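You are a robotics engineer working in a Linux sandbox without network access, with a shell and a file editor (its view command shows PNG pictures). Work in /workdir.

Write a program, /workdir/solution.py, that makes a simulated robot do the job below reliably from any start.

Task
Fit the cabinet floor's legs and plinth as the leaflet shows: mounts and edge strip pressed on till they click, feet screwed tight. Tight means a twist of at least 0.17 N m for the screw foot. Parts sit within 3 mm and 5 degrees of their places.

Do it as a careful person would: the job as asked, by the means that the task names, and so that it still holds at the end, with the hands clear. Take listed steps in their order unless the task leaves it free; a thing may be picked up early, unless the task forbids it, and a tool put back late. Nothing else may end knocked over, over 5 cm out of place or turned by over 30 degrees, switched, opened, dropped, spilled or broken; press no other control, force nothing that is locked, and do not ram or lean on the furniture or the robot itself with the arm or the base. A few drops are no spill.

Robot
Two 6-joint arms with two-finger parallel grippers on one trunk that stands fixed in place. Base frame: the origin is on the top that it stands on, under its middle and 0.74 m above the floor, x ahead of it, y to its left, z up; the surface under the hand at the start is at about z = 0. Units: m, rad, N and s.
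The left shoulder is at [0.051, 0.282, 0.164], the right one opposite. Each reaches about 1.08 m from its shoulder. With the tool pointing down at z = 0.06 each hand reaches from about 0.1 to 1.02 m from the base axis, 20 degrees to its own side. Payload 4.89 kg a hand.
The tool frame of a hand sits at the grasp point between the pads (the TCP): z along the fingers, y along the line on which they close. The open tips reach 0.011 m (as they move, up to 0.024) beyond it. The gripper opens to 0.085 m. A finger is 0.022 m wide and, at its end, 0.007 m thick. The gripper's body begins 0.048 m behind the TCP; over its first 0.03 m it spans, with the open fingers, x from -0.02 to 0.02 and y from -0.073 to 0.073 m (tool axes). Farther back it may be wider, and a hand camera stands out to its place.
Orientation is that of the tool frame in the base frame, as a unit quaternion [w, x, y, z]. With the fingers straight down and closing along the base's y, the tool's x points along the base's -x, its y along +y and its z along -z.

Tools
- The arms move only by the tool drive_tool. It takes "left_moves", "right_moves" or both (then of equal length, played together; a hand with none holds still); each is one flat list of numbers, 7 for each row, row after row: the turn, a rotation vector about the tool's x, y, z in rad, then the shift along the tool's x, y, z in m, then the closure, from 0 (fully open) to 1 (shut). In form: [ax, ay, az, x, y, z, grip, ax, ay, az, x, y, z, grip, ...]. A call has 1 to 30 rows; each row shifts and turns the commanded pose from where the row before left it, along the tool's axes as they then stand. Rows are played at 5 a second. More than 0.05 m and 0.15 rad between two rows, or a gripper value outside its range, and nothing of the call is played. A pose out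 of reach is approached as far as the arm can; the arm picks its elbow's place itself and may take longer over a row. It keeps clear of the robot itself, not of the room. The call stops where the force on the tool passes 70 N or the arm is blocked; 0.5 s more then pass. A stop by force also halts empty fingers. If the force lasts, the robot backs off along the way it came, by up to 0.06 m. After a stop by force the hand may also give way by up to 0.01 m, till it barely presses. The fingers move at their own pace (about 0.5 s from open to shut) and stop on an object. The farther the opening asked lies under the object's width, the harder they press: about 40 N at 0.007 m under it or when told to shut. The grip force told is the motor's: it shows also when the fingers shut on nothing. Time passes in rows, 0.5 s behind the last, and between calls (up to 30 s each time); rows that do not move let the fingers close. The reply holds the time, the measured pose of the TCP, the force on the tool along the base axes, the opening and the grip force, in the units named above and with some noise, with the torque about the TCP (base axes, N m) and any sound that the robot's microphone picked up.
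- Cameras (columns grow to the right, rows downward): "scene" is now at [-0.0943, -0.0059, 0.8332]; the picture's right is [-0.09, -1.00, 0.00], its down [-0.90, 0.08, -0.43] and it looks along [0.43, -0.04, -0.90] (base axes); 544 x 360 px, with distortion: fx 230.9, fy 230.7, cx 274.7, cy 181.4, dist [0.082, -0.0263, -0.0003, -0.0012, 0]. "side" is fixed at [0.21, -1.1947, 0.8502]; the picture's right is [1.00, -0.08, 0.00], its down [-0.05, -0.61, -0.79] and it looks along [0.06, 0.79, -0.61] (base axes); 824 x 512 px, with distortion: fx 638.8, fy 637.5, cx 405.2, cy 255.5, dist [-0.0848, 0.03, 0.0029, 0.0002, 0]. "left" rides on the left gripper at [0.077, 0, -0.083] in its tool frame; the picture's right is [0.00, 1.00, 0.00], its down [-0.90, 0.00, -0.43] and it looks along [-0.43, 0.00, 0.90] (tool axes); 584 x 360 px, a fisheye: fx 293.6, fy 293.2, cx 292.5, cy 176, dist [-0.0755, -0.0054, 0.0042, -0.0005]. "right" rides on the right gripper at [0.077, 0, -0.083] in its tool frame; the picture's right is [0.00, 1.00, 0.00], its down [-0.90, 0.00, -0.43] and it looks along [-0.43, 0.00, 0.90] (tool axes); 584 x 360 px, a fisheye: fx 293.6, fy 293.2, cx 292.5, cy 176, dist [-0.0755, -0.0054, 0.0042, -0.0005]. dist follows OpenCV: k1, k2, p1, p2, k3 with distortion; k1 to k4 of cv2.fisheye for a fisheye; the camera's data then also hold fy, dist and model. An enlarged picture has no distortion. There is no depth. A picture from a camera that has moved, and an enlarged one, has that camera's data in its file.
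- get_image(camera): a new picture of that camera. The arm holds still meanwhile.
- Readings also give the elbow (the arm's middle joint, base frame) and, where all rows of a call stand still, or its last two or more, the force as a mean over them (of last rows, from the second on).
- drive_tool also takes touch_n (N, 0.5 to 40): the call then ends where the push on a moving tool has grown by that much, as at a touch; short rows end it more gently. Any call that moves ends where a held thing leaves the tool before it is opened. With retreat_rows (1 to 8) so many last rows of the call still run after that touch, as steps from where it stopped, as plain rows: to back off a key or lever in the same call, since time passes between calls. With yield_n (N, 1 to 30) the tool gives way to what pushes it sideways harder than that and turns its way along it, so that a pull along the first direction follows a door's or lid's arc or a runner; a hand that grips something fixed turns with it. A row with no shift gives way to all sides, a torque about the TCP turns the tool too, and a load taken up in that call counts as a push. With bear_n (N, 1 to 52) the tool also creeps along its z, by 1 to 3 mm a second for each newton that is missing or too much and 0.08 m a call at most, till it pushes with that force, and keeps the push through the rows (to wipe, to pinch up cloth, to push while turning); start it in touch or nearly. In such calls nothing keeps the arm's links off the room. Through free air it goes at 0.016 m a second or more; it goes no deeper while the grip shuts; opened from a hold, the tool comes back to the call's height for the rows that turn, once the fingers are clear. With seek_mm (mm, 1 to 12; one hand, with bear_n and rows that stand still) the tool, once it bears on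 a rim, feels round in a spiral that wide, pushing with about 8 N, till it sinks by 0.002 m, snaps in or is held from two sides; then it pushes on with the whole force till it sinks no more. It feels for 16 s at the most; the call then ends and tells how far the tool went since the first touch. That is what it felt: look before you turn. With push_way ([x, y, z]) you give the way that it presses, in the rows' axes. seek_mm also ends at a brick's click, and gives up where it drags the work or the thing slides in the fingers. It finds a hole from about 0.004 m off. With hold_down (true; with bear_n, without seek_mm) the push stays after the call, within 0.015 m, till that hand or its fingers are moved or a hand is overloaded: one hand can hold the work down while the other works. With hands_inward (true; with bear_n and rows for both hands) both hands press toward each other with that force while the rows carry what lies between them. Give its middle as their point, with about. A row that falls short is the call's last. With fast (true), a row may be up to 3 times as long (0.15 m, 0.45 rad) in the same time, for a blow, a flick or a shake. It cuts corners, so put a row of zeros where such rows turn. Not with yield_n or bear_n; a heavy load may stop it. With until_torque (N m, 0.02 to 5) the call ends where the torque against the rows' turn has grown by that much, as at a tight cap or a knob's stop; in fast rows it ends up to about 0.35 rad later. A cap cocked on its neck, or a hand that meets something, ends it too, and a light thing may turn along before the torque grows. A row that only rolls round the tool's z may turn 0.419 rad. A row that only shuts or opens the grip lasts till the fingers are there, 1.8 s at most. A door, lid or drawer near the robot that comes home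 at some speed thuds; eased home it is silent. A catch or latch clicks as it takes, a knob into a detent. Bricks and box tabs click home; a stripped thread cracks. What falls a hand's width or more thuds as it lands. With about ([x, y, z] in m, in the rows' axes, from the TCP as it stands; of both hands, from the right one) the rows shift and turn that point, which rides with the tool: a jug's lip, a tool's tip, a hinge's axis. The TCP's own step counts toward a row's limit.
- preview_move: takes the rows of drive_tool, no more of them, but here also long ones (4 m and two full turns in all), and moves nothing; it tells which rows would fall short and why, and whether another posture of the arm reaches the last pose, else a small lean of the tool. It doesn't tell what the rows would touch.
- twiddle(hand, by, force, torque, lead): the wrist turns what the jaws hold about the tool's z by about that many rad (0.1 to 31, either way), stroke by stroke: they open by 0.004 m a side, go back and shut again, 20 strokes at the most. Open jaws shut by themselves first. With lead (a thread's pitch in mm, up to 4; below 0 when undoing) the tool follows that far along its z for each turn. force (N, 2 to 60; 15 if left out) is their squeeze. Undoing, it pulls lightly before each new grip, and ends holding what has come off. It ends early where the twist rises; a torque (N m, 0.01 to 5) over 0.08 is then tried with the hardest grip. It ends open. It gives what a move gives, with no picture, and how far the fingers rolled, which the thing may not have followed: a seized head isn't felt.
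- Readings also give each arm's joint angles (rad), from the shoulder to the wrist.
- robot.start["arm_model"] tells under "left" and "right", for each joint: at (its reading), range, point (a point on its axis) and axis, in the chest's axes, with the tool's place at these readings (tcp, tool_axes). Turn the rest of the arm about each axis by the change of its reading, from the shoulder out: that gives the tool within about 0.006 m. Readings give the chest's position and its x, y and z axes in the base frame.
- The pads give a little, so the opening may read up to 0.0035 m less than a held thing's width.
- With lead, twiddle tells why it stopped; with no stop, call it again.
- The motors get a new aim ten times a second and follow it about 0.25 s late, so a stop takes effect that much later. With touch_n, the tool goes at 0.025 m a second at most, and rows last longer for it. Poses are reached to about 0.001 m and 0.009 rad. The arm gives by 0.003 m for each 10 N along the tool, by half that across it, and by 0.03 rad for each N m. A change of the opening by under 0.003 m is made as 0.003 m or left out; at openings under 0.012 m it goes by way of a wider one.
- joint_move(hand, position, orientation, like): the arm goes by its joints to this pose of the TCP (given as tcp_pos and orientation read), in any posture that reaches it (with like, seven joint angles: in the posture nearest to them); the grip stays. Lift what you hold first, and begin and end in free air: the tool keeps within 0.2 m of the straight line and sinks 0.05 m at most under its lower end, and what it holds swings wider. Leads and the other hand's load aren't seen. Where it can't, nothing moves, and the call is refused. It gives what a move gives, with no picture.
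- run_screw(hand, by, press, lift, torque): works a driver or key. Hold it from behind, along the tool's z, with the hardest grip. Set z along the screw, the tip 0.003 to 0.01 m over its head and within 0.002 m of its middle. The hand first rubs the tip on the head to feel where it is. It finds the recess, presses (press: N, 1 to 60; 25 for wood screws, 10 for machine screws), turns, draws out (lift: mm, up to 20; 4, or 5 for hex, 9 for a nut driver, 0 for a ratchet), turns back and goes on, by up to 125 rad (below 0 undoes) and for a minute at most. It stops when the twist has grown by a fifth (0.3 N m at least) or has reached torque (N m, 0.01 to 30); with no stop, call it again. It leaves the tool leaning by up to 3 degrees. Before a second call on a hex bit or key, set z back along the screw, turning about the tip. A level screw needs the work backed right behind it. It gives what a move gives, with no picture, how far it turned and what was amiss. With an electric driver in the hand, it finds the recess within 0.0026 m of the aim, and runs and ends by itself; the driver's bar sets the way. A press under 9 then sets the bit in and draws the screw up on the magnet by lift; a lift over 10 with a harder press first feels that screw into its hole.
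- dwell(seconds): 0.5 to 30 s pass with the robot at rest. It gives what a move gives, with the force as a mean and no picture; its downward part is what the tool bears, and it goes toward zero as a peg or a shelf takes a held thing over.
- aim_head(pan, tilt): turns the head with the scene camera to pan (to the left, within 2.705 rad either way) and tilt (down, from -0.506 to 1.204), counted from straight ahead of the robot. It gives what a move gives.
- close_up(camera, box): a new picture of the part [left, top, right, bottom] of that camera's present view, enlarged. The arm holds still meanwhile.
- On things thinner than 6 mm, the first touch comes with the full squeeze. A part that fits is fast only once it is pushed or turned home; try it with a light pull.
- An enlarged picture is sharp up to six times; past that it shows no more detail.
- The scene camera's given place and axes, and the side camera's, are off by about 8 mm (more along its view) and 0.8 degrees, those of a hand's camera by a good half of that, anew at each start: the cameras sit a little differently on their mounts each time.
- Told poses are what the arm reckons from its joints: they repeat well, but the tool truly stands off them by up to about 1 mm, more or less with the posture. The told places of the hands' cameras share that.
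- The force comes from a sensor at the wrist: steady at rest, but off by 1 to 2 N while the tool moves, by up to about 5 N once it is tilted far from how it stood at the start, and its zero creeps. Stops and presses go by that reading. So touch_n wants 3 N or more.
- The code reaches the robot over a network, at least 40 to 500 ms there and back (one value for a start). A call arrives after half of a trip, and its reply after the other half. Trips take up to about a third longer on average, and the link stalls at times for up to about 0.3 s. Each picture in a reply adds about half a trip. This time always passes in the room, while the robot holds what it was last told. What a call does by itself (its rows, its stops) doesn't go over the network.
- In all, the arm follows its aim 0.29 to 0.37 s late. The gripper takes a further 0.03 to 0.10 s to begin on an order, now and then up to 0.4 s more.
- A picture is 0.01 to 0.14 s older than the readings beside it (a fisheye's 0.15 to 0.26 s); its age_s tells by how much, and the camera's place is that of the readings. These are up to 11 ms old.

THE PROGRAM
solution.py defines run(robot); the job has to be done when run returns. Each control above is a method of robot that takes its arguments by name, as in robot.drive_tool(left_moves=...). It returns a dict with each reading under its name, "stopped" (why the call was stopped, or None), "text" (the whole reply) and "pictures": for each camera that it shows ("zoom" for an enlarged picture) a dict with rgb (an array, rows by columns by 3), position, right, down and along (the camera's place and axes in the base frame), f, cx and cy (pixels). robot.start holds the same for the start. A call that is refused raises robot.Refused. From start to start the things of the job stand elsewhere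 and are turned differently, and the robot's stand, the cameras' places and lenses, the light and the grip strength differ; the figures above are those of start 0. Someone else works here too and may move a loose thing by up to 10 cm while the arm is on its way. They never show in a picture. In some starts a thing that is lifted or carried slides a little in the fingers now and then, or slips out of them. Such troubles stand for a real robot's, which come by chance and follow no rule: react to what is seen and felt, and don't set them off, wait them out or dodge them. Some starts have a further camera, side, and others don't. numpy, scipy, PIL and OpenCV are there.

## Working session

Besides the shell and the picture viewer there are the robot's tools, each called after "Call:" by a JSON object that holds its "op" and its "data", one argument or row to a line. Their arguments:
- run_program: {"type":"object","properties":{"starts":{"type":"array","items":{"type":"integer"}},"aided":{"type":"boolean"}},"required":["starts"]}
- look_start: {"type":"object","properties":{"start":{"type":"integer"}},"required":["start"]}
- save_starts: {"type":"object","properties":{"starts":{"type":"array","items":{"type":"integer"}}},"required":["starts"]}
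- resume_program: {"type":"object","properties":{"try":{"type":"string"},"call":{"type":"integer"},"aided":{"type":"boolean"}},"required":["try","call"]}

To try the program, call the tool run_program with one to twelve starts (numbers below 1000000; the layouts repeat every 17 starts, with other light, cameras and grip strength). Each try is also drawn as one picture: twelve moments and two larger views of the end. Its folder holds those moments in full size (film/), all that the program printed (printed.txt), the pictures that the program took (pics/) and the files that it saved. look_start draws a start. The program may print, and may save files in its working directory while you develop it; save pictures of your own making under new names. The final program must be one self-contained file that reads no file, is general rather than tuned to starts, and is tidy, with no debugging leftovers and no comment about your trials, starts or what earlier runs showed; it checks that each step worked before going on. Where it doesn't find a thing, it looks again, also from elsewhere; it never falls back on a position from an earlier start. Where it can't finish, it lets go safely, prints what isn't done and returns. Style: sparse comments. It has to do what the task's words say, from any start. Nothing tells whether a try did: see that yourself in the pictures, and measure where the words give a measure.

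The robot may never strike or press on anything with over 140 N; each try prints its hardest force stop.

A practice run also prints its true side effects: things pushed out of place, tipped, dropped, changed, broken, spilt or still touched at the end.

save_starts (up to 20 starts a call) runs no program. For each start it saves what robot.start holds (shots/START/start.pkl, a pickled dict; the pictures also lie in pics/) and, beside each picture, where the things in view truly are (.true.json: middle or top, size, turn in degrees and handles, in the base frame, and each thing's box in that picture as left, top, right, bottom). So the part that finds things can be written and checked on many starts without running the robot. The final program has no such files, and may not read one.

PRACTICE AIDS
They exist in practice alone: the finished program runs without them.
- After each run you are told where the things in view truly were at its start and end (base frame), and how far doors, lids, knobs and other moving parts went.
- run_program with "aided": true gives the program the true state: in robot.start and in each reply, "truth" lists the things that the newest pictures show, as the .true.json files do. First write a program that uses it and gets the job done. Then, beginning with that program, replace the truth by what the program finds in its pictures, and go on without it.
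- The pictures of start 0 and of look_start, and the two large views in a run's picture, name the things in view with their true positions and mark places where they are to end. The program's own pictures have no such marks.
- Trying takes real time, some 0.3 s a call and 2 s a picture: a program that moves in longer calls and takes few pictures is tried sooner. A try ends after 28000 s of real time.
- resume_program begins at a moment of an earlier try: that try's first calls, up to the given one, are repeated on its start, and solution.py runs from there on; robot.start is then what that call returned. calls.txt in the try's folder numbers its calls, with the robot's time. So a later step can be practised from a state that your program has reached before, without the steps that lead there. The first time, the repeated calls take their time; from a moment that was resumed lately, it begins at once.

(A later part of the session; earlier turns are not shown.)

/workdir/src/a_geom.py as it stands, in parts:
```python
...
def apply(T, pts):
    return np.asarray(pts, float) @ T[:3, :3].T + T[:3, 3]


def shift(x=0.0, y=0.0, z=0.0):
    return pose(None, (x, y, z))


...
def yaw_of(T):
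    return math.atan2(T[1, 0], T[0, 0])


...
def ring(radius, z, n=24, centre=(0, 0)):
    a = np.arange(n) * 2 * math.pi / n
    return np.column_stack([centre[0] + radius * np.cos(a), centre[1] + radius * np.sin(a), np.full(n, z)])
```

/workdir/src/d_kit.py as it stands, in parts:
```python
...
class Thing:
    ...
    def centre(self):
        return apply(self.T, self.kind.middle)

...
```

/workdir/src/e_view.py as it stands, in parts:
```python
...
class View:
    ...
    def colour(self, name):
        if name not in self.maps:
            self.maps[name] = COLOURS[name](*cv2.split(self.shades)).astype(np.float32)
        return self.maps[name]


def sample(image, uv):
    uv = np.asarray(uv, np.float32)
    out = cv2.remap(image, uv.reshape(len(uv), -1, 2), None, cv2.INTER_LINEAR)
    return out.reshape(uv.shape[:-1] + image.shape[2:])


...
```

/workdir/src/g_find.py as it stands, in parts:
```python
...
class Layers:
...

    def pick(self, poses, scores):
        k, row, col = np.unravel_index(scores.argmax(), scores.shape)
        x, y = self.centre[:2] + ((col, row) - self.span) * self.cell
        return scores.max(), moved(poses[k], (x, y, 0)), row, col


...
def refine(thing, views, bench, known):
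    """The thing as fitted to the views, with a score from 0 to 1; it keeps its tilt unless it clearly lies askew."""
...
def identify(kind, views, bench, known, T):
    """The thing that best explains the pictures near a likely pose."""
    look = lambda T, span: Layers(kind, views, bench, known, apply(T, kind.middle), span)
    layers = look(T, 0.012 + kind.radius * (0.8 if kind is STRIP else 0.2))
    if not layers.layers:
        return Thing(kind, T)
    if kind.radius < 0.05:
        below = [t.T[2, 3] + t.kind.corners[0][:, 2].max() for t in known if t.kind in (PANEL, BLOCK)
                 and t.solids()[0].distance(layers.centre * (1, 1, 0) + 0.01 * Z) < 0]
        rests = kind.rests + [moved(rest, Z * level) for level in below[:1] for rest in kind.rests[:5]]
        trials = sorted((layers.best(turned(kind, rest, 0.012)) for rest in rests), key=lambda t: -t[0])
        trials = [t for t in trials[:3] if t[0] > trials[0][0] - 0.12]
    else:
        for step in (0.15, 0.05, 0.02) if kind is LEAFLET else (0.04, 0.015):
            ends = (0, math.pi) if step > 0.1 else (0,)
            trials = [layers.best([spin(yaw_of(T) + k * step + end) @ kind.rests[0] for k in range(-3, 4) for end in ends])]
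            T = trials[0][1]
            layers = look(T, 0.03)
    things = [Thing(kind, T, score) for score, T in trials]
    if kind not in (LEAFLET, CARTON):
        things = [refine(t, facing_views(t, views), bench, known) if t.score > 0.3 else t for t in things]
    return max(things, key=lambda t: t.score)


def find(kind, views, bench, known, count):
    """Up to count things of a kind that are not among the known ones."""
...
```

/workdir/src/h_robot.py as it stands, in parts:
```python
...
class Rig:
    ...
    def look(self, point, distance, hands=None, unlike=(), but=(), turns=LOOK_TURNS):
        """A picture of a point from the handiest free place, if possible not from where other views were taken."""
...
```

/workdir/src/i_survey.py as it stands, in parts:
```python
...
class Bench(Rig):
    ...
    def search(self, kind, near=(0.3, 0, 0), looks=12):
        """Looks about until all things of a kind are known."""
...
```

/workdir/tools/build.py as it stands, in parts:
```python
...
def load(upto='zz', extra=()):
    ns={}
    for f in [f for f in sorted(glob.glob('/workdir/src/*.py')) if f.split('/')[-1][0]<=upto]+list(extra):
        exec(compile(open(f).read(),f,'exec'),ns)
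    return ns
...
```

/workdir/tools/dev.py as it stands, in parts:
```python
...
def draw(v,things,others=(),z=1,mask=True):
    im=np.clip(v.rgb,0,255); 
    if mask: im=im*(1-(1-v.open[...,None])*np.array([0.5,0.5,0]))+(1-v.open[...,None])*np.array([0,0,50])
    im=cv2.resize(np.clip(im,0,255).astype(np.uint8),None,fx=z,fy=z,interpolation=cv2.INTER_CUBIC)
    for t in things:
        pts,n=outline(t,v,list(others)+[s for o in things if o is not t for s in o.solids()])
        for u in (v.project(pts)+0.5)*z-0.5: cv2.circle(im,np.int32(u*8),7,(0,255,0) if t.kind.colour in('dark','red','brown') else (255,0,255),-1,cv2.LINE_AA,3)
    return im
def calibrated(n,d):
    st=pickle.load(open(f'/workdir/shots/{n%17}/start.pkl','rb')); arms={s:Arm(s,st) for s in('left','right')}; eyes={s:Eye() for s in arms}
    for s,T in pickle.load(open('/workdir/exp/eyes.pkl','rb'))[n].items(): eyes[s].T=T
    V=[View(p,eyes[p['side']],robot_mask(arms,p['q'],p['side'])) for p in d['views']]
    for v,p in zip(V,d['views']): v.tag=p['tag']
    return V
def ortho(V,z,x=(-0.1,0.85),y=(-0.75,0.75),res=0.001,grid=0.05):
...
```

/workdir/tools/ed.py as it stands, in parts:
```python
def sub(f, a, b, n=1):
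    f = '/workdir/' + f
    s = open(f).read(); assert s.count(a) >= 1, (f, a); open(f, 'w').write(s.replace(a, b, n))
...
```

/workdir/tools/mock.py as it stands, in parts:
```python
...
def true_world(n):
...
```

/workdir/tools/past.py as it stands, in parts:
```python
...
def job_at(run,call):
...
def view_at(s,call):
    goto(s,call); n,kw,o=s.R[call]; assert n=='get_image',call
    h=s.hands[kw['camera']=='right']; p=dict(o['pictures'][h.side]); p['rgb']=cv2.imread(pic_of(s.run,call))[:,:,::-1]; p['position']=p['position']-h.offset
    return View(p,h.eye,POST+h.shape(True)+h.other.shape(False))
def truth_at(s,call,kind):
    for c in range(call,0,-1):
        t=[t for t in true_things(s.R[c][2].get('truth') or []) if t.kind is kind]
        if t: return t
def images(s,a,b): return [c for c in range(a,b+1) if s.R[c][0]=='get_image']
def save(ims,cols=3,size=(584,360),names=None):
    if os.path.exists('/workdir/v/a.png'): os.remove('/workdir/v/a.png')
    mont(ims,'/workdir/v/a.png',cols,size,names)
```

```bash
cd /workdir && cat exp/dbg.py exp/smoke.py tools/past.py tools/dev.py tools/show.py tools/runs.py tools/build.py tools/ed.py tools/lg.sh tools/lf.sh; cat exp/q4.py
```

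```text
# ================================================================ development only
import time, traceback, pickle
LOG = open('log.txt', 'w')
def log(*a): print('%5.0f' % Spy.now, '#%d' % Spy.calls, *a, file=LOG, flush=True)
mm = lambda v: '(' + ','.join('%.1f' % (1000 * x) for x in np.atleast_1d(v)) + ')'
dg = lambda a: '%.1f' % math.degrees(a)
NAMES = {'panel': 'cabinet', 'mount': 'leg mount', 'clip': 'plinth clip', 'foot': 'screw foot', 'board': 'plinth board', 'strip': 'plinth edge'}
REC = open('replies.pkl', 'wb')
def bare(r): return {**r, 'pictures': {k: {a: b for a, b in p.items() if a != 'rgb'} for k, p in (r.get('pictures') or {}).items()}}
class Spy:
    now, calls, truth, last = 0.0, 0, [], ''
    def __init__(s, r): s.r, s.start, s.Refused = r, r.start, r.Refused
    def __getattr__(s, name):
        def call(**kw):
            out = getattr(s.r, name)(**kw); Spy.calls += 1; Spy.now = out.get('time', Spy.now)
            if name == 'get_image': Spy.truth = (Spy.truth if Spy.last == name else []) + (out.get('truth') or [])
            Spy.last = name; pickle.dump((name, kw, bare(out)), REC); REC.flush()
            if name == 'get_image' and out.get('heard'): log('     HEARD', out['heard'])
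            if name == 'drive_tool':
                side = 'left' if 'left_moves' in kw else 'right'; opt = {k: v for k, v in kw.items() if 'moves' not in k and k != 'push_way'}
                if out.get('heard') or opt or out['stopped']:
                    log('    ', side[0], opt, len(kw[side + '_moves']) // 7, 'p', mm(out[side + '_tcp_pos']), 'F', out[side + '_force'], 'T', out[side + '_torque'], 'gap', out[side + '_finger_gap'], 'q5', out[side + '_joint angles'][6], 'HEARD ' + str(out['heard']) if out.get('heard') else '', (out['stopped'] or '')[:110])
            return out
        return call
def err(t):
    c = [u for u in Spy.truth if u['name'].startswith(NAMES.get(t.kind.name, '?'))]
    if not c: return 'at ' + mm(t.centre())
    u = min(c, key=lambda u: np.linalg.norm(u['centre'] - t.centre()))
    T = flat_pose(0, 0, 0, math.radians(u['yaw'])) @ pose(tipped(u.get('tilt', 0)))
    yaw = wrap(yaw_of(t.T) - math.radians(u['yaw']), math.pi) if t.kind.period else 0
    return 'err %s yaw %s tilt %s/%s' % (mm(t.centre() - u['centre']), dg(yaw), dg(angle_between(t.T[:3, 2], Z)), u.get('tilt', 0))
def spy(cls, name, show):
    old = getattr(cls, name)
    def new(s, *a, **k):
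        t = time.process_time()
        try: out = old(s, *a, **k)
        except Setback as e: log(name, 'SETBACK', e); raise
        text = show(s, out, *a, **k)
        if text: log(name, text, '[%.1fs]' % (time.process_time() - t) if time.process_time() - t > 2 else '')
        return out
    setattr(cls, name, new)
ln = lambda T: round(math.degrees(angle_between(T[:3, 2], -Z)))
spy(Job, 'survey', lambda s, o: ' '.join('%s%d%s' % (t.kind.name[:2], 100 * t.score, mm(t.centre()).replace('.0', '')) for t in s.things))
spy(Job, 'next_move', lambda s, m, *a: 'NONE' if not m else '%s %s %s cost %.1f w%d lean %d,%d %s to %s' % (m.hand.side, m.thing.kind.name, mm(m.thing.centre()), m.cost, 1000 * m.width, ln(m.thing.T @ m.grasp), ln(m.target @ m.grasp), 'FINAL' if m.final else 'detour', mm(m.target[:3, 3])))
spy(Job, 'inspect', lambda s, o, t, v: err(t))
spy(Job, 'take', lambda s, o, m: '%s gap %.1f' % (o, 1000 * m.hand.gap))
spy(Job, 'check_hold', lambda s, o, h, v: '%.2f %s hold %s' % (o, err(h.load), mm(inv(h.hold)[:3, 3])))
spy(Job, 'follow_panel', lambda s, o, v: '%s %s at %s %s' % (o, err(s.panel), mm(s.panel.T[:3, 3]), dg(yaw_of(s.panel.T))))
spy(Job, 'track_plinth', lambda s, o, v: '%.2f %s off %s lean %s' % (o, err(s.slots[-2].part), mm(s.slots[-2].place[:3, 3] - PLINTH), dg(-math.asin(s.slots[-2].place[1, 2]))))
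spy(Job, 'relatch', lambda s, o, slot: '%s loose %d' % (mm(slot.part.centre()), s.unsnapped()))
spy(Job, 'press_strip', lambda s, o: 'loose %d' % s.unsnapped())
spy(Job, 'lower', lambda s, o, *a: mm(o))
spy(Job, 'search', lambda s, o, k, *a, **kw: '' if o and not a else '%s %s' % (k.name, o))
spy(Job, 'look', lambda s, o, p, *a, **k: '%s %s' % (mm(p), bool(o)))
spy(Job, 'watch', lambda s, o, h: 'none' if len(o) < 2 else 'from %s in tool' % mm(inv(h.T)[:3, :3] @ ((o[1].T @ CAMERA)[:3, 3] - h.load.centre())))
spy(Job, 'stroke', lambda s, o, h, slot, a: '%s turned %.1f' % (o, slot.turned))
for _n in 'click_in', 'slide_on', 'drop_in', 'cap': spy(Job, _n, lambda s, o, h, slot: '%s h %s' % (o, mm(s.height(h, slot))))
def checkpoint(s):
    sol = lambda o: (o.T, o.half, o.corner, o.grow)
    pickle.dump(dict(things=[(t.kind.name.upper(), t.T, t.score) for t in s.things], top=sol(s.top), fixtures=[sol(f) for f in s.fixtures],
        slots=[(s.things.index(k.part) if k.part else None, k.place, k.done, k.turned) for k in s.slots], start=FIRST,
        hands=[(h.eye.T, h.eye.tone, h.opening, None) for h in s.hands], state=bare(s.state), calls=Spy.calls), open('ck_%d.pkl' % Spy.calls, 'wb'))
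def restore(s, ck):
    s.things = [Thing(globals()[k], T, sc) for k, T, sc in ck['things']]; s.panel = s.of(PANEL)[0]
    s.top, s.fixtures = Solid(*ck['top']), [Solid(*f) for f in ck['fixtures']]; s.state.update(ck['state']); Spy.calls = ck['calls']
    for k, (i, k.place, k.done, k.turned) in ((k, v) for k, v in zip(s.slots, ck['slots'])): k.part = None if i is None else s.things[i]
    if 'home' in ck: s.state.update(snaps=ck['home'], pops=0)
    for h, v in zip(s.hands, ck['hands']): h.eye.T, h.eye.tone, h.opening, _ = v
spy(Job, 'fill', lambda s, o, slot: '======== %s %s loose %d' % (slot.kind.name, o, s.unsnapped()))
def truth_line(): 
    seen = {}
    for t in Spy.truth:
        if any(k in t['name'] for k in ('clip', 'board', 'panel', 'mount', 'strip')): seen[(t['name'].split()[1][:2], *[round(1000 * v) for v in t['centre']])] = t['tilt']
    return ' '.join('%s(%d,%d,%d t%d)' % (*k, v) for k, v in seen.items())
spy(Job, 'check', lambda s, o, slot: checkpoint(s) or '')
spy(Job, 'true_up', lambda s, o: '%s %s' % (s.upright, truth_line()))
spy(Job, 'straighten', lambda s, o, h: 'F %s h %s' % (np.round(s.panel.T[:3, :3].T @ (h.reading('force') - h.tare[0]), 1), mm((inv(s.panel.T) @ h.T @ h.hold)[:3, 3] - PLINTH)))
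spy(Job, 'review', lambda s, o, t, v: err(t))
spy(Job, 'track', lambda s, o, v: '')
spy(Job, 'screw', lambda s, o, v: '')
spy(Job, 'finish', lambda s, o: 'loose %d' % s.unsnapped())
spy(Job, 'recover', lambda s, o: '')
spy(Job, 'seat', lambda s, o, *a: '')
_run = run
def run(robot):
    global FIRST
    robot = Spy(robot); FIRST = robot.start
    if robot.start.get('time', 0) > 1:
        ck = pickle.load(open(open('/workdir/exp/resume.txt').read().strip(), 'rb')); FIRST = robot.start = ck['start']
        Job.survey = lambda s: restore(s, ck); _c = Job.check; c0 = ck['calls']
        Job.check = lambda s, slot: Spy.calls > c0 and _c(s, slot)
    pickle.dump(bare(robot.start), REC)
    try: _run(robot)
    except Exception: log(traceback.format_exc()); print(traceback.format_exc()[-600:])
    log('cpu', time.process_time())
import sys; sys.path[:0]=['tools']
import os
from mock import *
ns=Job.__init__.__globals__
n=int(sys.argv[1]); R=Mock(n); J=Job(R); world=true_world(n)
def fake_find(kind,views,bench,known,count):
    out=[t for t in world if t.kind is kind and t not in known]
    for t in out: t.score=0.9
    return out
ns['find']=fake_find; ns['find_bench']=lambda v:box((-0.07,0.77),(-0.7,0.7),1)
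ns['fit']=lambda things,views,*a,**k:np.full((len(views),2),100.)
ns['refine']=lambda t,*a:Thing(t.kind,t.T,0.9); Job.unsnapped=lambda s:0
def tp(s,v): return 0.9
Job.track_plinth=tp; Hand.push=lambda s:np.zeros(3)
J.face_front=lambda:None
ns['Hand'].dropped=lambda s:False; Job.click_in=lambda s,h,slot:s.lower(h,slot,0) or True; ns['Hand'].twist=lambda s:0.3
ns['Hand'].gap=property(lambda s:s.opening+(0.008 if getattr(s,'sq',0) else 0))
og=ns['Hand'].grip
def g(s,o,rows=1): s.sq=o<s.opening; s.sq and setattr(s,'sq',1); og(s,o,rows)
ns['Hand'].grip=g
ost=Job.stroke
Job.stroke=lambda s,h,slot,a: ost(s,h,slot,a) or slot.turned>19
of=Job.fill
def fill(s,slot):
    t=time.time(); r=of(s,slot); print(slot.kind.name[0],r,'%.0f/%.0fs'%(R.r['time'],time.time()-t),end=' | ',flush=True); return r
Job.fill=fill
J.work(); J.finish(); print('end',R.r['time'])
"""job_at(run, call): the program's model at the last checkpoint before a call; view_at(job, call): that call's picture."""
import sys,glob,os; sys.path[:0]=['/workdir/tools']
from dev import *
import build as _b; NS=_b.load(); globals().update(NS)
from runs import replies, pic_of
import dev; dev.__dict__.update(NS); KINDS.update({k:NS[v.name.upper()] for k,v in KINDS.items()})
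class Fake:
    Refused=Exception
    def __init__(s,R): s.start=R[0][2]
def job_at(run,call):
    R=replies(run); s=Job(Fake(R)); s.R,s.run=R,run
    cks=[int(f.split('_')[-1][:-4]) for f in glob.glob(f'/workdir/runs/{run}/ck_*.pkl')]
    ck=pickle.load(open(f'/workdir/runs/{run}/ck_{max([c for c in cks if c<=call] or [min(cks)])}.pkl','rb'))
    s.things=[Thing(NS[k],T,sc) for k,T,sc in ck['things']]; s.panel=s.of(PANEL)[0]
    s.top,s.fixtures=Solid(*ck['top']),[Solid(*f) for f in ck['fixtures']]
    for k,(i,k.place,k.done,k.turned) in ((k,v) for k,v in zip(s.slots,ck['slots'])): k.part=None if i is None else s.things[i]
    for h,v in zip(s.hands,ck['hands']): h.eye.T,h.eye.tone,h.opening,_=v
    goto(s,call); return s
def goto(s,call):
    for n,kw,o in s.R[max(1,call-30):call+1]:
        if n!='get_image': s.state.update(o)
def view_at(s,call):
    goto(s,call); n,kw,o=s.R[call]; assert n=='get_image',call
    h=s.hands[kw['camera']=='right']; p=dict(o['pictures'][h.side]); p['rgb']=cv2.imread(pic_of(s.run,call))[:,:,::-1]; p['position']=p['position']-h.offset
    return View(p,h.eye,POST+h.shape(True)+h.other.shape(False))
def truth_at(s,call,kind):
    for c in range(call,0,-1):
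        t=[t for t in true_things(s.R[c][2].get('truth') or []) if t.kind is kind]
        if t: return t
def images(s,a,b): return [c for c in range(a,b+1) if s.R[c][0]=='get_image']
def save(ims,cols=3,size=(584,360),names=None):
    if os.path.exists('/workdir/v/a.png'): os.remove('/workdir/v/a.png')
    mont(ims,'/workdir/v/a.png',cols,size,names)
import sys,os; sys.path[:0]=['/workdir/tools']
from data import *
from mont import mont
import build; globals().update(build.load())
from lay import truth
KINDS={'cabinet':PANEL,'leg mount':MOUNT,'plinth clip':CLIP,'screw foot':FOOT,'plinth board':BOARD,'plinth edge':STRIP}
def true_things(tr):
    out=[]
    for t in tr:
        for k,K in KINDS.items():
            if t['name'].startswith(k):
                T=flat_pose(*t['centre'],math.radians(t['yaw']))@pose(tipped(t['tilt']))@shift(*-K.middle)
                if not any(o.kind is K and np.linalg.norm(o.centre()-t['centre'])<0.012 for o in out): out.append(Thing(K,T))
    return out
def robot_mask(arms,q,side,gap=FULL_GAP):
    out=[capsule((0,0,0),(-0.1,0,0.85),0.045),capsule((0,0,0.01),(0,0,0.08),0.05)]
    for s,a in arms.items():
        T,links=a.links(q[s])
        out+=[capsule(p[0],r[0],rad*0.85) for p,r,rad in links[:9 if s!=side else 6]]+[capsule(a.shoulder*(1,1,0.1),a.shoulder,0.065)]
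        b=ROUGH_HAND if s!=side else hand_balls(gap)
        out+=[Solid(T[0]@shift(*r[:3]),(0,0,0),grow=r[3]) for r in b if r[0]<0.04 or s!=side]
    return out
def survey_views(n,d):
    st=pickle.load(open(f'/workdir/shots/{n%17}/start.pkl','rb')); arms={s:Arm(s,st) for s in('left','right')}; eyes={s:Eye() for s in arms}
    V=[View(p,eyes[p['side']],robot_mask(arms,p['q'],p['side'])) for p in d['views']]
    for v,p in zip(V,d['views']): v.tag=p['tag']
    return V,eyes
def draw(v,things,others=(),z=1,mask=True):
    im=np.clip(v.rgb,0,255); 
    if mask: im=im*(1-(1-v.open[...,None])*np.array([0.5,0.5,0]))+(1-v.open[...,None])*np.array([0,0,50])
    im=cv2.resize(np.clip(im,0,255).astype(np.uint8),None,fx=z,fy=z,interpolation=cv2.INTER_CUBIC)
    for t in things:
        pts,n=outline(t,v,list(others)+[s for o in things if o is not t for s in o.solids()])
        for u in (v.project(pts)+0.5)*z-0.5: cv2.circle(im,np.int32(u*8),7,(0,255,0) if t.kind.colour in('dark','red','brown') else (255,0,255),-1,cv2.LINE_AA,3)
    return im
def calibrated(n,d):
    st=pickle.load(open(f'/workdir/shots/{n%17}/start.pkl','rb')); arms={s:Arm(s,st) for s in('left','right')}; eyes={s:Eye() for s in arms}
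    for s,T in pickle.load(open('/workdir/exp/eyes.pkl','rb'))[n].items(): eyes[s].T=T
    V=[View(p,eyes[p['side']],robot_mask(arms,p['q'],p['side'])) for p in d['views']]
    for v,p in zip(V,d['views']): v.tag=p['tag']
    return V
def ortho(V,z,x=(-0.1,0.85),y=(-0.75,0.75),res=0.001,grid=0.05):
    gy,gx=np.meshgrid(np.arange(y[1],y[0],-res),np.arange(x[1],x[0],-res)); P=np.dstack([gx,gy,0*gx+z]); acc=0; W=1e-9
    for v in V:
        uv=v.project(P); w=sample(v.open,uv)*(0.4/np.linalg.norm(P-v.T[:3,3],axis=2))**12*((v.T[2,3]-z)/np.linalg.norm(P-v.T[:3,3],axis=2))**20
        acc=acc+sample(v.rgb,uv)*w[...,None]; W=W+w[...,None]
    im=(acc/W).astype(np.uint8)
    if grid:
        for a in np.arange(math.ceil(x[0]/grid)*grid,x[1],grid):
            r=int(round((x[1]-a)/res)); im[min(r,len(im)-1),::4]=(0,0,255); cv2.putText(im,'%d'%round(a*1000),(0,r),0,0.35,(0,0,255))
        for b in np.arange(math.ceil(y[0]/grid)*grid,y[1],grid):
            c=int(round((y[1]-b)/res)); im[::4,min(c,im.shape[1]-1)]=(0,0,255); cv2.putText(im,'%d'%round(b*1000),(c,10),0,0.35,(0,0,255))
    return im
def plan_picture(V,things,bench=None,res=0.0025,x=(-0.1,0.85),y=(-0.85,0.85)):
    im=ortho(V,0.02,x,y,res,0); px=lambda p: np.int32(np.column_stack([(y[1]-p[:,1])/res,(x[1]-p[:,0])/res]))
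    if bench is not None: cv2.polylines(im,[cv2.convexHull(px(bench.corners()))],True,(255,255,0))
    for t in things:
        for c in t.kind.corners: cv2.polylines(im,[cv2.convexHull(px(apply(t.T,c)))],True,(255,0,255))
        cv2.putText(im,t.kind.name[:2]+('%d'%(100*t.score) if hasattr(t,'score') else ''),px(t.centre()[None])[0]+(8,-8),0,0.4,(0,0,255))
    return im
import sys; sys.path.insert(0,'/workdir/tools')
import cv2, os
from runs import pic_of
from mont import mont
# show.py RUN:CALL ...
args=[a.split(':') for a in sys.argv[1:]]
ims=[cv2.imread(pic_of(r,int(c))) for r,c in args]
if os.path.exists('/workdir/v/a.png'): os.remove('/workdir/v/a.png')
mont(ims,'/workdir/v/a.png',cols=min(3,len(ims)) if len(ims)!=4 else 2,names=[r[4:]+' '+c for r,c in args],rgb=False)
import glob,re
def pic_of(run,call):
    calls=[int(l.split()[0]) for l in open(f'/workdir/runs/{run}/calls.txt') if 'get_image' in l or 'close_up' in l]
    pics=sorted((f for f in glob.glob(f'/workdir/runs/{run}/pics/*.png') if not f.split('/')[-1].startswith('000')),key=lambda f:int(re.findall(r'(\d+)_[a-z]+.png',f)[0]))
    return pics[max(k for k,c in enumerate(calls) if c<=call)]
import pickle
def replies(run):
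    f=open(f'/workdir/runs/{run}/replies.pkl','rb'); out=[('start',{},pickle.load(f))]
    while True:
        try: out.append(pickle.load(f))
        except EOFError: return out
def tr(r,*names): return ' '.join('%s(%d,%d,%d y%d t%d)'%(t['name'].split()[1][:2],*[round(1000*v) for v in t['centre']],t['yaw'],t['tilt']) for t in r.get('truth') or [] if any(n in t['name'] for n in names))
import glob,sys
def source(extra=(), upto='zz'):
    files=[f for f in sorted(glob.glob('/workdir/src/*.py')) if f.split('/')[-1][0]<=upto]
    return ''.join(open(f).read() for f in files+list(extra))
def load(upto='zz', extra=()):
    ns={}
    for f in [f for f in sorted(glob.glob('/workdir/src/*.py')) if f.split('/')[-1][0]<=upto]+list(extra):
        exec(compile(open(f).read(),f,'exec'),ns)
    return ns
if __name__=='__main__':
    upto=sys.argv[1] if len(sys.argv)>1 else 'zz'
    open('/workdir/solution.py','w').write(source(sys.argv[2:],upto))
def sub(f, a, b, n=1):
    f = '/workdir/' + f
    s = open(f).read(); assert s.count(a) >= 1, (f, a); open(f, 'w').write(s.replace(a, b, n))
def swap(f, name, new, indent='    '):
    """replace a whole def by new text"""
    import re
    f = '/workdir/' + f; s = open(f).read()
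    m = re.search(r'^%sdef %s\(.*?(?=^\n*(?:%s\S|\S)(?<!\)))' % (indent, name, indent), s, re.S | re.M)
    lines = s.split('\n'); i = next(k for k, l in enumerate(lines) if l.startswith('%sdef %s(' % (indent, name)))
    j = i + 1
    while j < len(lines) and (not lines[j].strip() or lines[j].startswith(indent + ' ')): j += 1
    while not lines[j - 1].strip(): j -= 1
    if not new.strip(): j += 1
    open(f, 'w').write('\n'.join(lines[:i] + (new.strip('\n').split('\n') if new.strip() else []) + lines[j:]))
#!/bin/bash
# lg.sh RUN FROM_PATTERN N : the log from the last line matching a pattern on
f=/workdir/runs/$1/log.txt; n=$(grep -n -E "$2" $f | ${4:-tail} -1 | cut -d: -f1)
tail -n +$n $f | head -$3 | sed -E "s/stopped in row ([0-9]+) \([a-z]+ hand\): (.{0,28}).*/STOP\1 \2/; s/ +/ /g; s/'//g; s/, /,/g" | cut -c1-${W:-170}
#!/bin/bash
# lf.sh RUN FROM TO [grep -v pattern]
awk -v a=$2 -v b=$3 '{n=substr($2,2)+0} n>=a && n<=b' /workdir/runs/$1/log.txt | grep -v -E "${4:-@@@}" | sed -E "s/stopped in row ([0-9]+) \([a-z]+ hand\): (.{0,28}).*/STOP\1 \2/; s/ +/ /g; s/'//g; s/, /,/g; s/until_torque: 0.16//; s/ q5 [-0-9.]+//" | cut -c1-${W:-170}
import sys; sys.path.insert(0,'tools')
from past import *
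import re
# in-hand fits of all kinds, from the true hold with and without a made-up slip
kinds={'mount':MOUNT,'clip':CLIP,'foot':FOOT,'board':BOARD,'strip':STRIP}
for run in sorted(glob.glob('runs/028_*')):
    run=run[5:]; log=open(f'runs/{run}/log.txt').read(); out=[]
    a=[m for m in re.finditer(r'next_move \w+ strip',log)][0].start()
    c0=int(re.search(r'#(\d+) watch',log[a:]).group(1))
    for c in [int(x) for x in re.findall(r'#(\d+) check_hold',log[a:]) if c0<int(x)<c0+12]:
        s=job_at(run,c); V=[view_at(s,k) for k in (c-1,c) if s.R[k][0]=='get_image']; t=truth_at(s,c,STRIP)[0]; hh=min(s.hands,key=lambda h:abs(h.gap-0.0185))
        st=s.of(STRIP)[0]; hh.load=st; hh.opening=0.011; V=[view_at(s,k) for k in (c-1,c) if s.R[k][0]=='get_image']
        T=hh.T@pose(tipped(180)); T=moved(T,t.centre()-apply(T,STRIP.middle)); P=inv(hh.T)@T; P=moved(P,Y*-P[1,3]); res=[]
        for d in (0,0,0),(0.002,0,0),(0,0,-0.006):
            hh.hold=moved(P,d); st.T=hh.T@hh.hold; sc=s.check_hold(hh,V); e=(hh.hold-P)[:3,3]*1000; res.append('%.2f(%.1f,%.1f)'%(sc,e[0],e[2]))
        out.append(' '.join(res))
    print(run[9:],' | '.join(out))
s=job_at('028_start2',512); st=s.of(STRIP)[0]; V=[view_at(s,c) for c in images(s,513,516)]
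r=identify(STRIP,V,s.top,[t for t in s.things if t is not st],st.T); print(r.centre(),r.score,truth_at(s,516,STRIP)[0].centre())
```

```bash
cd /workdir && cat > exp/q5.py <<'E'
import sys; sys.path.insert(0,'tools')
from past import *
s=job_at('028_start2',512); st=s.of(STRIP)[0]; cs=images(s,513,516); V=[view_at(s,c) for c in cs]
known=[t for t in s.things if t is not st]
r=identify(STRIP,V,s.top,known,st.T); tt=truth_at(s,516,STRIP)[0]; print(cs,st.centre(),r.centre(),r.score,tt.centre())
r2=refine(tt,V,s.top,known); print(r2.centre(),r2.score)
ims=[]
for v in V:
    ims+=[draw(v,[r]+[t for t in known if t.kind is LEAFLET]),np.uint8(np.dstack([v.colour('grey')*255]*3))]
save(ims,2)
E
OMP_NUM_THREADS=1 python exp/q5.py; tools/lf.sh 028_start2 505 530
```

```text
[514, 516] [ 0.4187 -0.0767  0.0022] [ 0.3837 -0.0709  0.0076] 0.8093747421160136 [ 0.351 -0.07   0.008]
[ 0.3511 -0.0697  0.0078] 0.8305365064641932
 1108 #505 straighten F [-0.5 4.1 2.7] h (1.3,-2.5,1.5) 
 1112 #508 follow_panel True err (0.0,0.5,-0.2) yaw 0.1 tilt 1.5/1 at (196.8,160.5,20.8) -83.9 
 1112 #508 true_up False fl(197,160,12 t1) cl(141,49,40 t2) cl(119,258,39 t6) bo(105,150,66 t4) mo(237,270,41 t1) mo(156,50,39 t1) mo(134,259,39 t1) mo(259,61,42 t1) ed(3
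 1114 #510 look (102.3,149.6,64.8) True 
 1118 #512 look (102.3,149.6,64.8) True 
 1118 #512 follow_panel True err (0.0,0.7,-0.5) yaw 0.1 tilt 1.5/1 at (196.8,160.7,20.5) -83.9 
 1118 #512 track_plinth 0.96 err (-0.6,0.2,-0.7) yaw -0.1 tilt 3.4/4 off (0.7,-0.2,-0.0) lean 1.9 
 1118 #512 true_up True fl(197,160,12 t1) cl(141,49,40 t2) cl(119,258,39 t6) bo(105,150,66 t4) mo(237,270,41 t1) mo(156,50,39 t1) mo(134,259,39 t1) mo(259,61,42 t1) ed(35
 1118 #512 next_move NONE 
 1123 #514 look (418.7,-76.7,2.2) True 
 1127 #516 look (418.7,-76.7,2.2) True 
 1127 #516 review err (36.8,-1.1,-0.5) yaw -0.1 tilt 0.1/0 
 1127 #516 next_move left strip (387.8,-71.1,7.5) cost 1.7 w19 lean 0,3 FINAL to (102.8,150.1,92.3) 
 1131 #518 inspect err (36.1,-1.2,-0.6) yaw -0.1 tilt 0.2/0 
 1137 #520 l {touch_n: 6} 13 p (387.0,-71.3,27.7) F [0.5,1.1,-0.5] T [-0.15,0.06,0.04] gap 0.0325 
 1141 #522 take True gap 18.3 
 1145 #524 follow_panel True err (0.3,0.8,-0.2) yaw 0.0 tilt 1.6/1 at (197.0,160.8,20.8) -84.0 
 1148 #525 l {touch_n: 6} 8 p (100.7,150.0,157.9) F [0.1,0.7,0.0] T [-0.12,0.0,0.02] gap 0.0183 
 1152 #526 watch from (-13.5,305.1,-85.4) in tool 
 1152 #528 follow_panel True err (0.3,0.7,0.5) yaw 0.1 tilt 1.3/1 at (197.1,160.7,21.5) -83.9 
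 1152 #528 check_hold 0.84 err (3.8,-35.5,0.8) yaw 0.0 tilt 3.5/3 hold (0.3,-0.0,26.5) 
```

View /workdir/v/a.png

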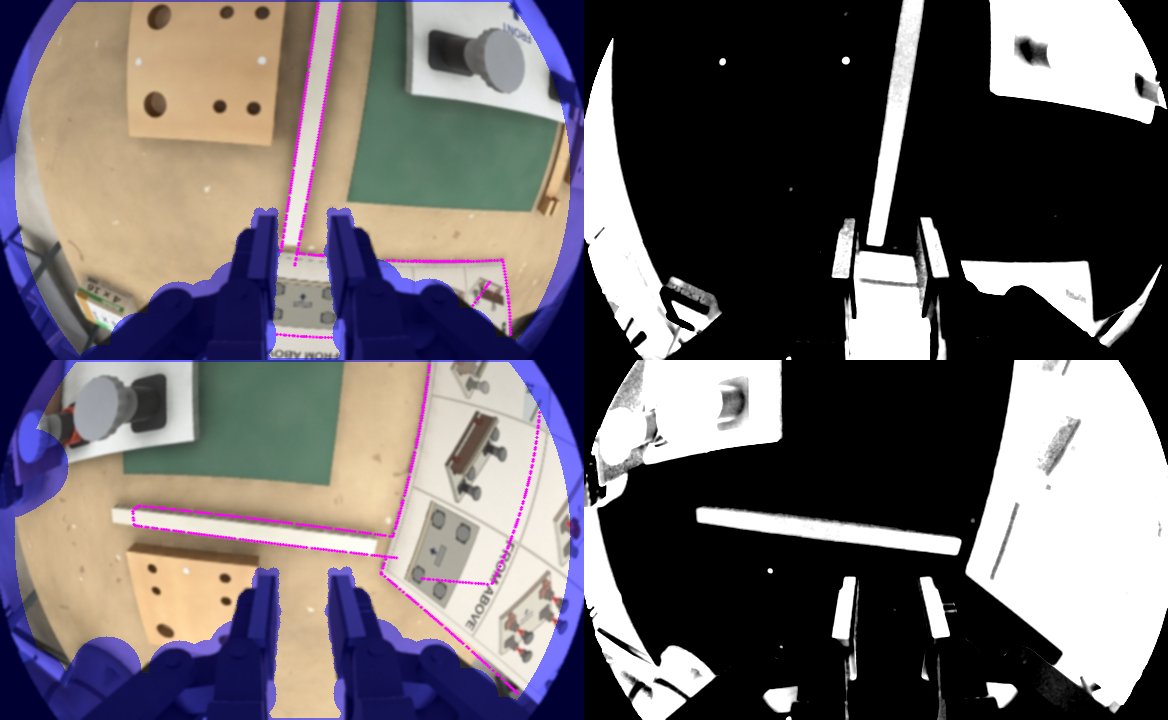

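```bash
cd /workdir && python - <<'E'
import sys; sys.path.insert(0,'tools')
from ed import *
sub('src/g_find.py','''    def pick(self, poses, scores):''','''    def slide(self, T):
        """The pose, moved along the thing's length to where it covers the most of the colour."""
        reach, length = int(0.35 / self.cell), round(2 * self.kind.radius / self.cell)
        pts = apply(T, self.kind.middle + np.outer(np.arange(-reach, reach + 1) * self.cell, X))
        cells = (pts - self.centre)[:, :2] / self.cell + self.span + self.half
        votes = sum(sample(shown - 0.5 * weight, cells) for _, weight, shown in self.layers)
        cover = np.convolve(votes, np.ones(length), "same")
        return T @ shift(self.cell * (np.flatnonzero(cover > cover.max() - 0.5).mean() - reach - (1 - length % 2) / 2))

    def pick(self, poses, scores):''')
sub('src/g_find.py','''    layers = look(T, 0.012 + kind.radius * (0.8 if kind is STRIP else 0.2))''','''    layers = look(T, 0.012 + kind.radius * (0.5 if kind is STRIP else 0.2))''')
sub('src/g_find.py','''            T = trials[0][1]
            layers = look(T, 0.03)''','''            T = layers.slide(trials[0][1]) if kind is STRIP else trials[0][1]
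            trials, layers = [(trials[0][0], T)], look(T, 0.03)''')
E
cat >> exp/q5.py <<'E'
for run in sorted(glob.glob('runs/028_*')):
    run=run[5:]; s=job_at(run,0); c=int(re.search(r'#(\d+) survey',open(f'runs/{run}/log.txt').read()).group(1))
    V=[view_at(s,k) for k in images(s,1,c)]; tt=truth_at(s,c,STRIP)[0]; known=[t for t in s.things if t.kind in (PANEL,BOARD,LEAFLET,BLOCK,MOUNT)]
    f=find(STRIP,V,s.top,known,1); print(run,[(np.round(1000*(t.centre()-tt.centre()),1),round(t.score,2)) for t in f])
E
OMP_NUM_THREADS=1 python exp/q5.py
```

```text
[514, 516] [ 0.4187 -0.0767  0.0022] [ 0.3511 -0.0697  0.0076] 0.82852803842052 [ 0.351 -0.07   0.008]
[ 0.3511 -0.0697  0.0078] 0.8305365064641932
028_start0 [(array([-0.1,  0.6, -0.4]), np.float64(0.8))]
028_start1 [(array([-0.7, -0.2, -0. ]), np.float64(0.81))]
028_start10 [(array([-0.2, -0.5, -1.1]), np.float64(0.77))]
028_start11 [(array([-0.5,  0.1, -0.4]), np.float64(0.85))]
028_start2 [(array([ 0.9,  0.8, -0.7]), np.float64(0.79))]
028_start4 [(array([-0.7,  0.2, -0.3]), np.float64(0.79))]
028_start6 [(array([-0.6,  0.1, -0.6]), np.float64(0.76)), (array([-283.2, -338.1,    0.1]), np.float64(0.46))]
028_start9 [(array([ 0.8, -0.6, -0.3]), np.float64(0.81))]
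```

```bash
cd /workdir && cat exp/p2.py; cat tools/mock.py; ls shots/16/pics
```

```text
import sys; sys.path[:0]=['tools']
from mock import *
cases={16:[(186,388)]}
for n,L in cases.items():
    P=Planner(Mock(n)); P.things=true_world(n); P.panel=P.of(PANEL)[0]; P.top=box((-0.15,0.8),(-0.7,0.58),1)
    P.fixtures=[s.at(t.T) for kind, solids in ((BOARD, STAND), (LEAFLET, PROP)) for t in P.of(kind) for s in solids]
    for p in L:
      t=min(P.things,key=lambda t:np.linalg.norm(t.centre()[:2]*1000-p))
      print('L',n,t.kind.name,p,'axis',t.T[:3,2].round(2),'y',t.T[:3,1].round(2))
      for fam in P.grasps[t.kind]:
        picks=t.T@fam.T
        ok=np.isfinite(awkwardness(picks)); picks=picks[ok]
        for h in P.hands:
            fin=lambda solids:int(np.isfinite(P.tightness(h,picks,LIFT,solids,fam.width+0.007)).sum())
            names={'none':[],'floor':ROOM[2:],'post':POST,'base':h.other.base(),'fix':P.fixtures}
            o={k:fin(v+ROOM[2:3]*(k!='none')) for k,v in names.items()}
            for u in P.things:
                if u is not t and np.linalg.norm(u.centre()-t.centre())<0.3:
                    c=fin(u.solids()+ROOM[2:3])
                    if c<o['floor']: o[u.kind.name+str((u.centre()[:2]*1000).astype(int).tolist())]=c
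            if o['none']: print('   ',fam.width,h.side,len(picks),o,'ALL',fin(P.solids(h,[t])))
"""Kinematic stand-in for the robot, with the things at their true places."""
import sys; sys.path[:0]=['/workdir/tools']
from dev import *
class Mock:
    def __init__(s,n):
        s.start=pickle.load(open(f'/workdir/shots/{n}/start.pkl','rb')); s.r=dict(s.start); s.A={k:Arm(k,s.start) for k in('left','right')}
        s.T={k:s.A[k].tool(np.delete(s.start[k+'_joint angles'],2)) for k in s.A}; s.r['stopped']=None
    def drive_tool(s,**kw):
        for k in s.A:
            rows=np.reshape(kw.get(k+'_moves',[]),(-1,7)); assert len(rows)<=30
            if not len(rows): continue
            for r in rows:
                assert (np.linalg.norm(r[:3])<=0.15 or (np.abs(r[[0,1,3,4,5]]).max()==0 and abs(r[2])<0.419)) and np.linalg.norm(r[3:6])<=0.05,r
                s.T[k]=s.T[k]@pose(rot(r[:3]),r[3:6]); s.r['time']+=0.2
            a=s.A[k]; lo,hi=a.low.copy(),a.high.copy(); a.low=lo-0.08; a.high=hi+0.08; q=a.solve(s.T[k])[0]; a.low,a.high=lo,hi; assert not np.isnan(q[0]); s.r['time']+=0.8
            s.r[k+'_joint angles']=np.insert(q,2,0); s.r[k+'_tcp_pos']=s.T[k][:3,3]; s.r[k+'_orientation']=np.roll(Rotation.from_matrix(s.T[k][:3,:3]).as_quat(),1); s.r[k+'_finger_gap']=FULL_GAP*(1-rows[-1,6])
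        return dict(s.r)
    def get_image(s,camera):
        p=dict(s.start['pictures'][camera]); C=s.T[camera]@CAMERA; p.update(position=C[:3,3],right=C[:3,0],down=C[:3,1],along=C[:3,2]); s.r['time']+=0.4
        return dict(stopped=None,pictures={camera:p})
def true_world(n):
    tr=truth(n); TH=true_things(tr); b=[t for t in TH if t.kind is BOARD][0]; y0=b.T[1,3]-0.21
    if n==6: x0=0.25
    else: x0=0.3
    TH+=[Thing(BLOCK,flat_pose(x0+0.0005,y0+s*0.3325,0,0)) for s in(1,-1)]
    for t in tr:
        for K in (LEAFLET,CARTON):
            if K.name in t['name'] and not any(u.kind is K for u in TH): TH.append(Thing(K,flat_pose(*t['centre'][:2],0,math.radians(t['yaw']))))
    return TH
000_left.json
000_left.png
000_left.true.json
000_right.json
000_right.png
000_right.true.json
000_scene.json
000_scene.png
000_scene.true.json
000_side.json
000_side.png
000_side.true.json
```

View /workdir/shots/16/pics/000_scene.png

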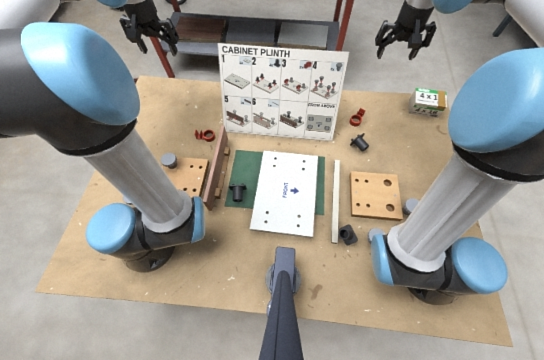

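```bash
cd /workdir && OMP_NUM_THREADS=1 python exp/p2.py; cat > exp/q6.py <<'E'
import sys; sys.path[:0]=['tools']
from mock import *
import glob
print([ (t.kind.name,(1000*t.centre()).round().tolist(), round(math.degrees(yaw_of(t.T)))) for t in true_world(16)])
f=glob.glob('runs/01[56]_start16/s1.pkl'); print(f)
d=pickle.load(open(f[-1],'rb')); V=calibrated(16,d)
im=ortho(V,0.02,(-0.05,0.5),(0.05,0.65),0.0008)
px=lambda p: np.int32(np.column_stack([(0.65-p[:,1])/0.0008,(0.5-p[:,0])/0.0008]))
for t in true_world(16):
    for c in t.kind.corners: cv2.polylines(im,[cv2.convexHull(px(apply(t.T,c)))],True,(255,0,255))
cv2.polylines(im,[px(ring(0.077,0,32,(0.06,0.42)))],True,(255,0,0))
cv2.imwrite('v/a.png',im[:,:,::-1])
E
OMP_NUM_THREADS=1 python exp/q6.py
```

```text
L 16 mount (186, 388) axis [ 0.84  0.53 -0.09] y [0.07 0.05 1.  ]
    0.034 left 76 {'none': 27, 'floor': 2, 'post': 2, 'base': 2, 'fix': 2, 'foot[345, 425]': 0, 'block[300, 382]': 0} ALL 0
    0.034 right 76 {'none': 9, 'floor': 0, 'post': 0, 'base': 0, 'fix': 0} ALL 0
    0.034 left 616 {'none': 163, 'floor': 2, 'post': 2, 'base': 2, 'fix': 2, 'foot[345, 425]': 1, 'block[300, 382]': 0} ALL 0
    0.034 right 616 {'none': 338, 'floor': 112, 'post': 6, 'base': 56, 'fix': 112, 'foot[345, 425]': 111, 'block[300, 382]': 26} ALL 0
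    0.058 right 156 {'none': 108, 'floor': 96, 'post': 0, 'base': 3, 'fix': 96} ALL 0
    0.061 left 52 {'none': 14, 'floor': 10, 'post': 10, 'base': 10, 'fix': 6, 'board[340, 260]': 2, 'block[300, 382]': 0} ALL 0
    0.061 right 52 {'none': 32, 'floor': 28, 'post': 14, 'base': 20, 'fix': 24, 'board[340, 260]': 18, 'mount[261, 177]': 27, 'block[300, 382]': 0} ALL 0
[('panel', [287.0, 15.0, 12.0], -2), ('clip', [493.0, 343.0, 15.0], -178), ('clip', [632.0, -239.0, 15.0], 61), ('board', [340.0, 260.0, 47.0], 0), ('mount', [186.0, 388.0, 20.0], 122), ('foot', [202.0, 504.0, 28.0], 99), ('mount', [507.0, -243.0, 20.0], -50), ('foot', [255.0, -384.0, 28.0], 47), ('mount', [261.0, 177.0, 23.0], -82), ('foot', [345.0, 425.0, 36.0], -90), ('mount', [150.0, -184.0, 28.0], -155), ('foot', [146.0, -266.0, 28.0], 165), ('strip', [276.0, -155.0, 8.0], -2), ('block', [300.0, 383.0, 12.0], 0), ('block', [300.0, -282.0, 12.0], 0), ('carton', [710.0, -500.0, 30.0], -98), ('leaflet', [617.0, 66.0, 133.0], -91)]
[]Traceback (most recent call last):
  File "/workdir/exp/q6.py", line 6, in <module>
    d=pickle.load(open(f[-1],'rb')); V=calibrated(16,d)
                       ~^^^^
IndexError: list index out of range
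```

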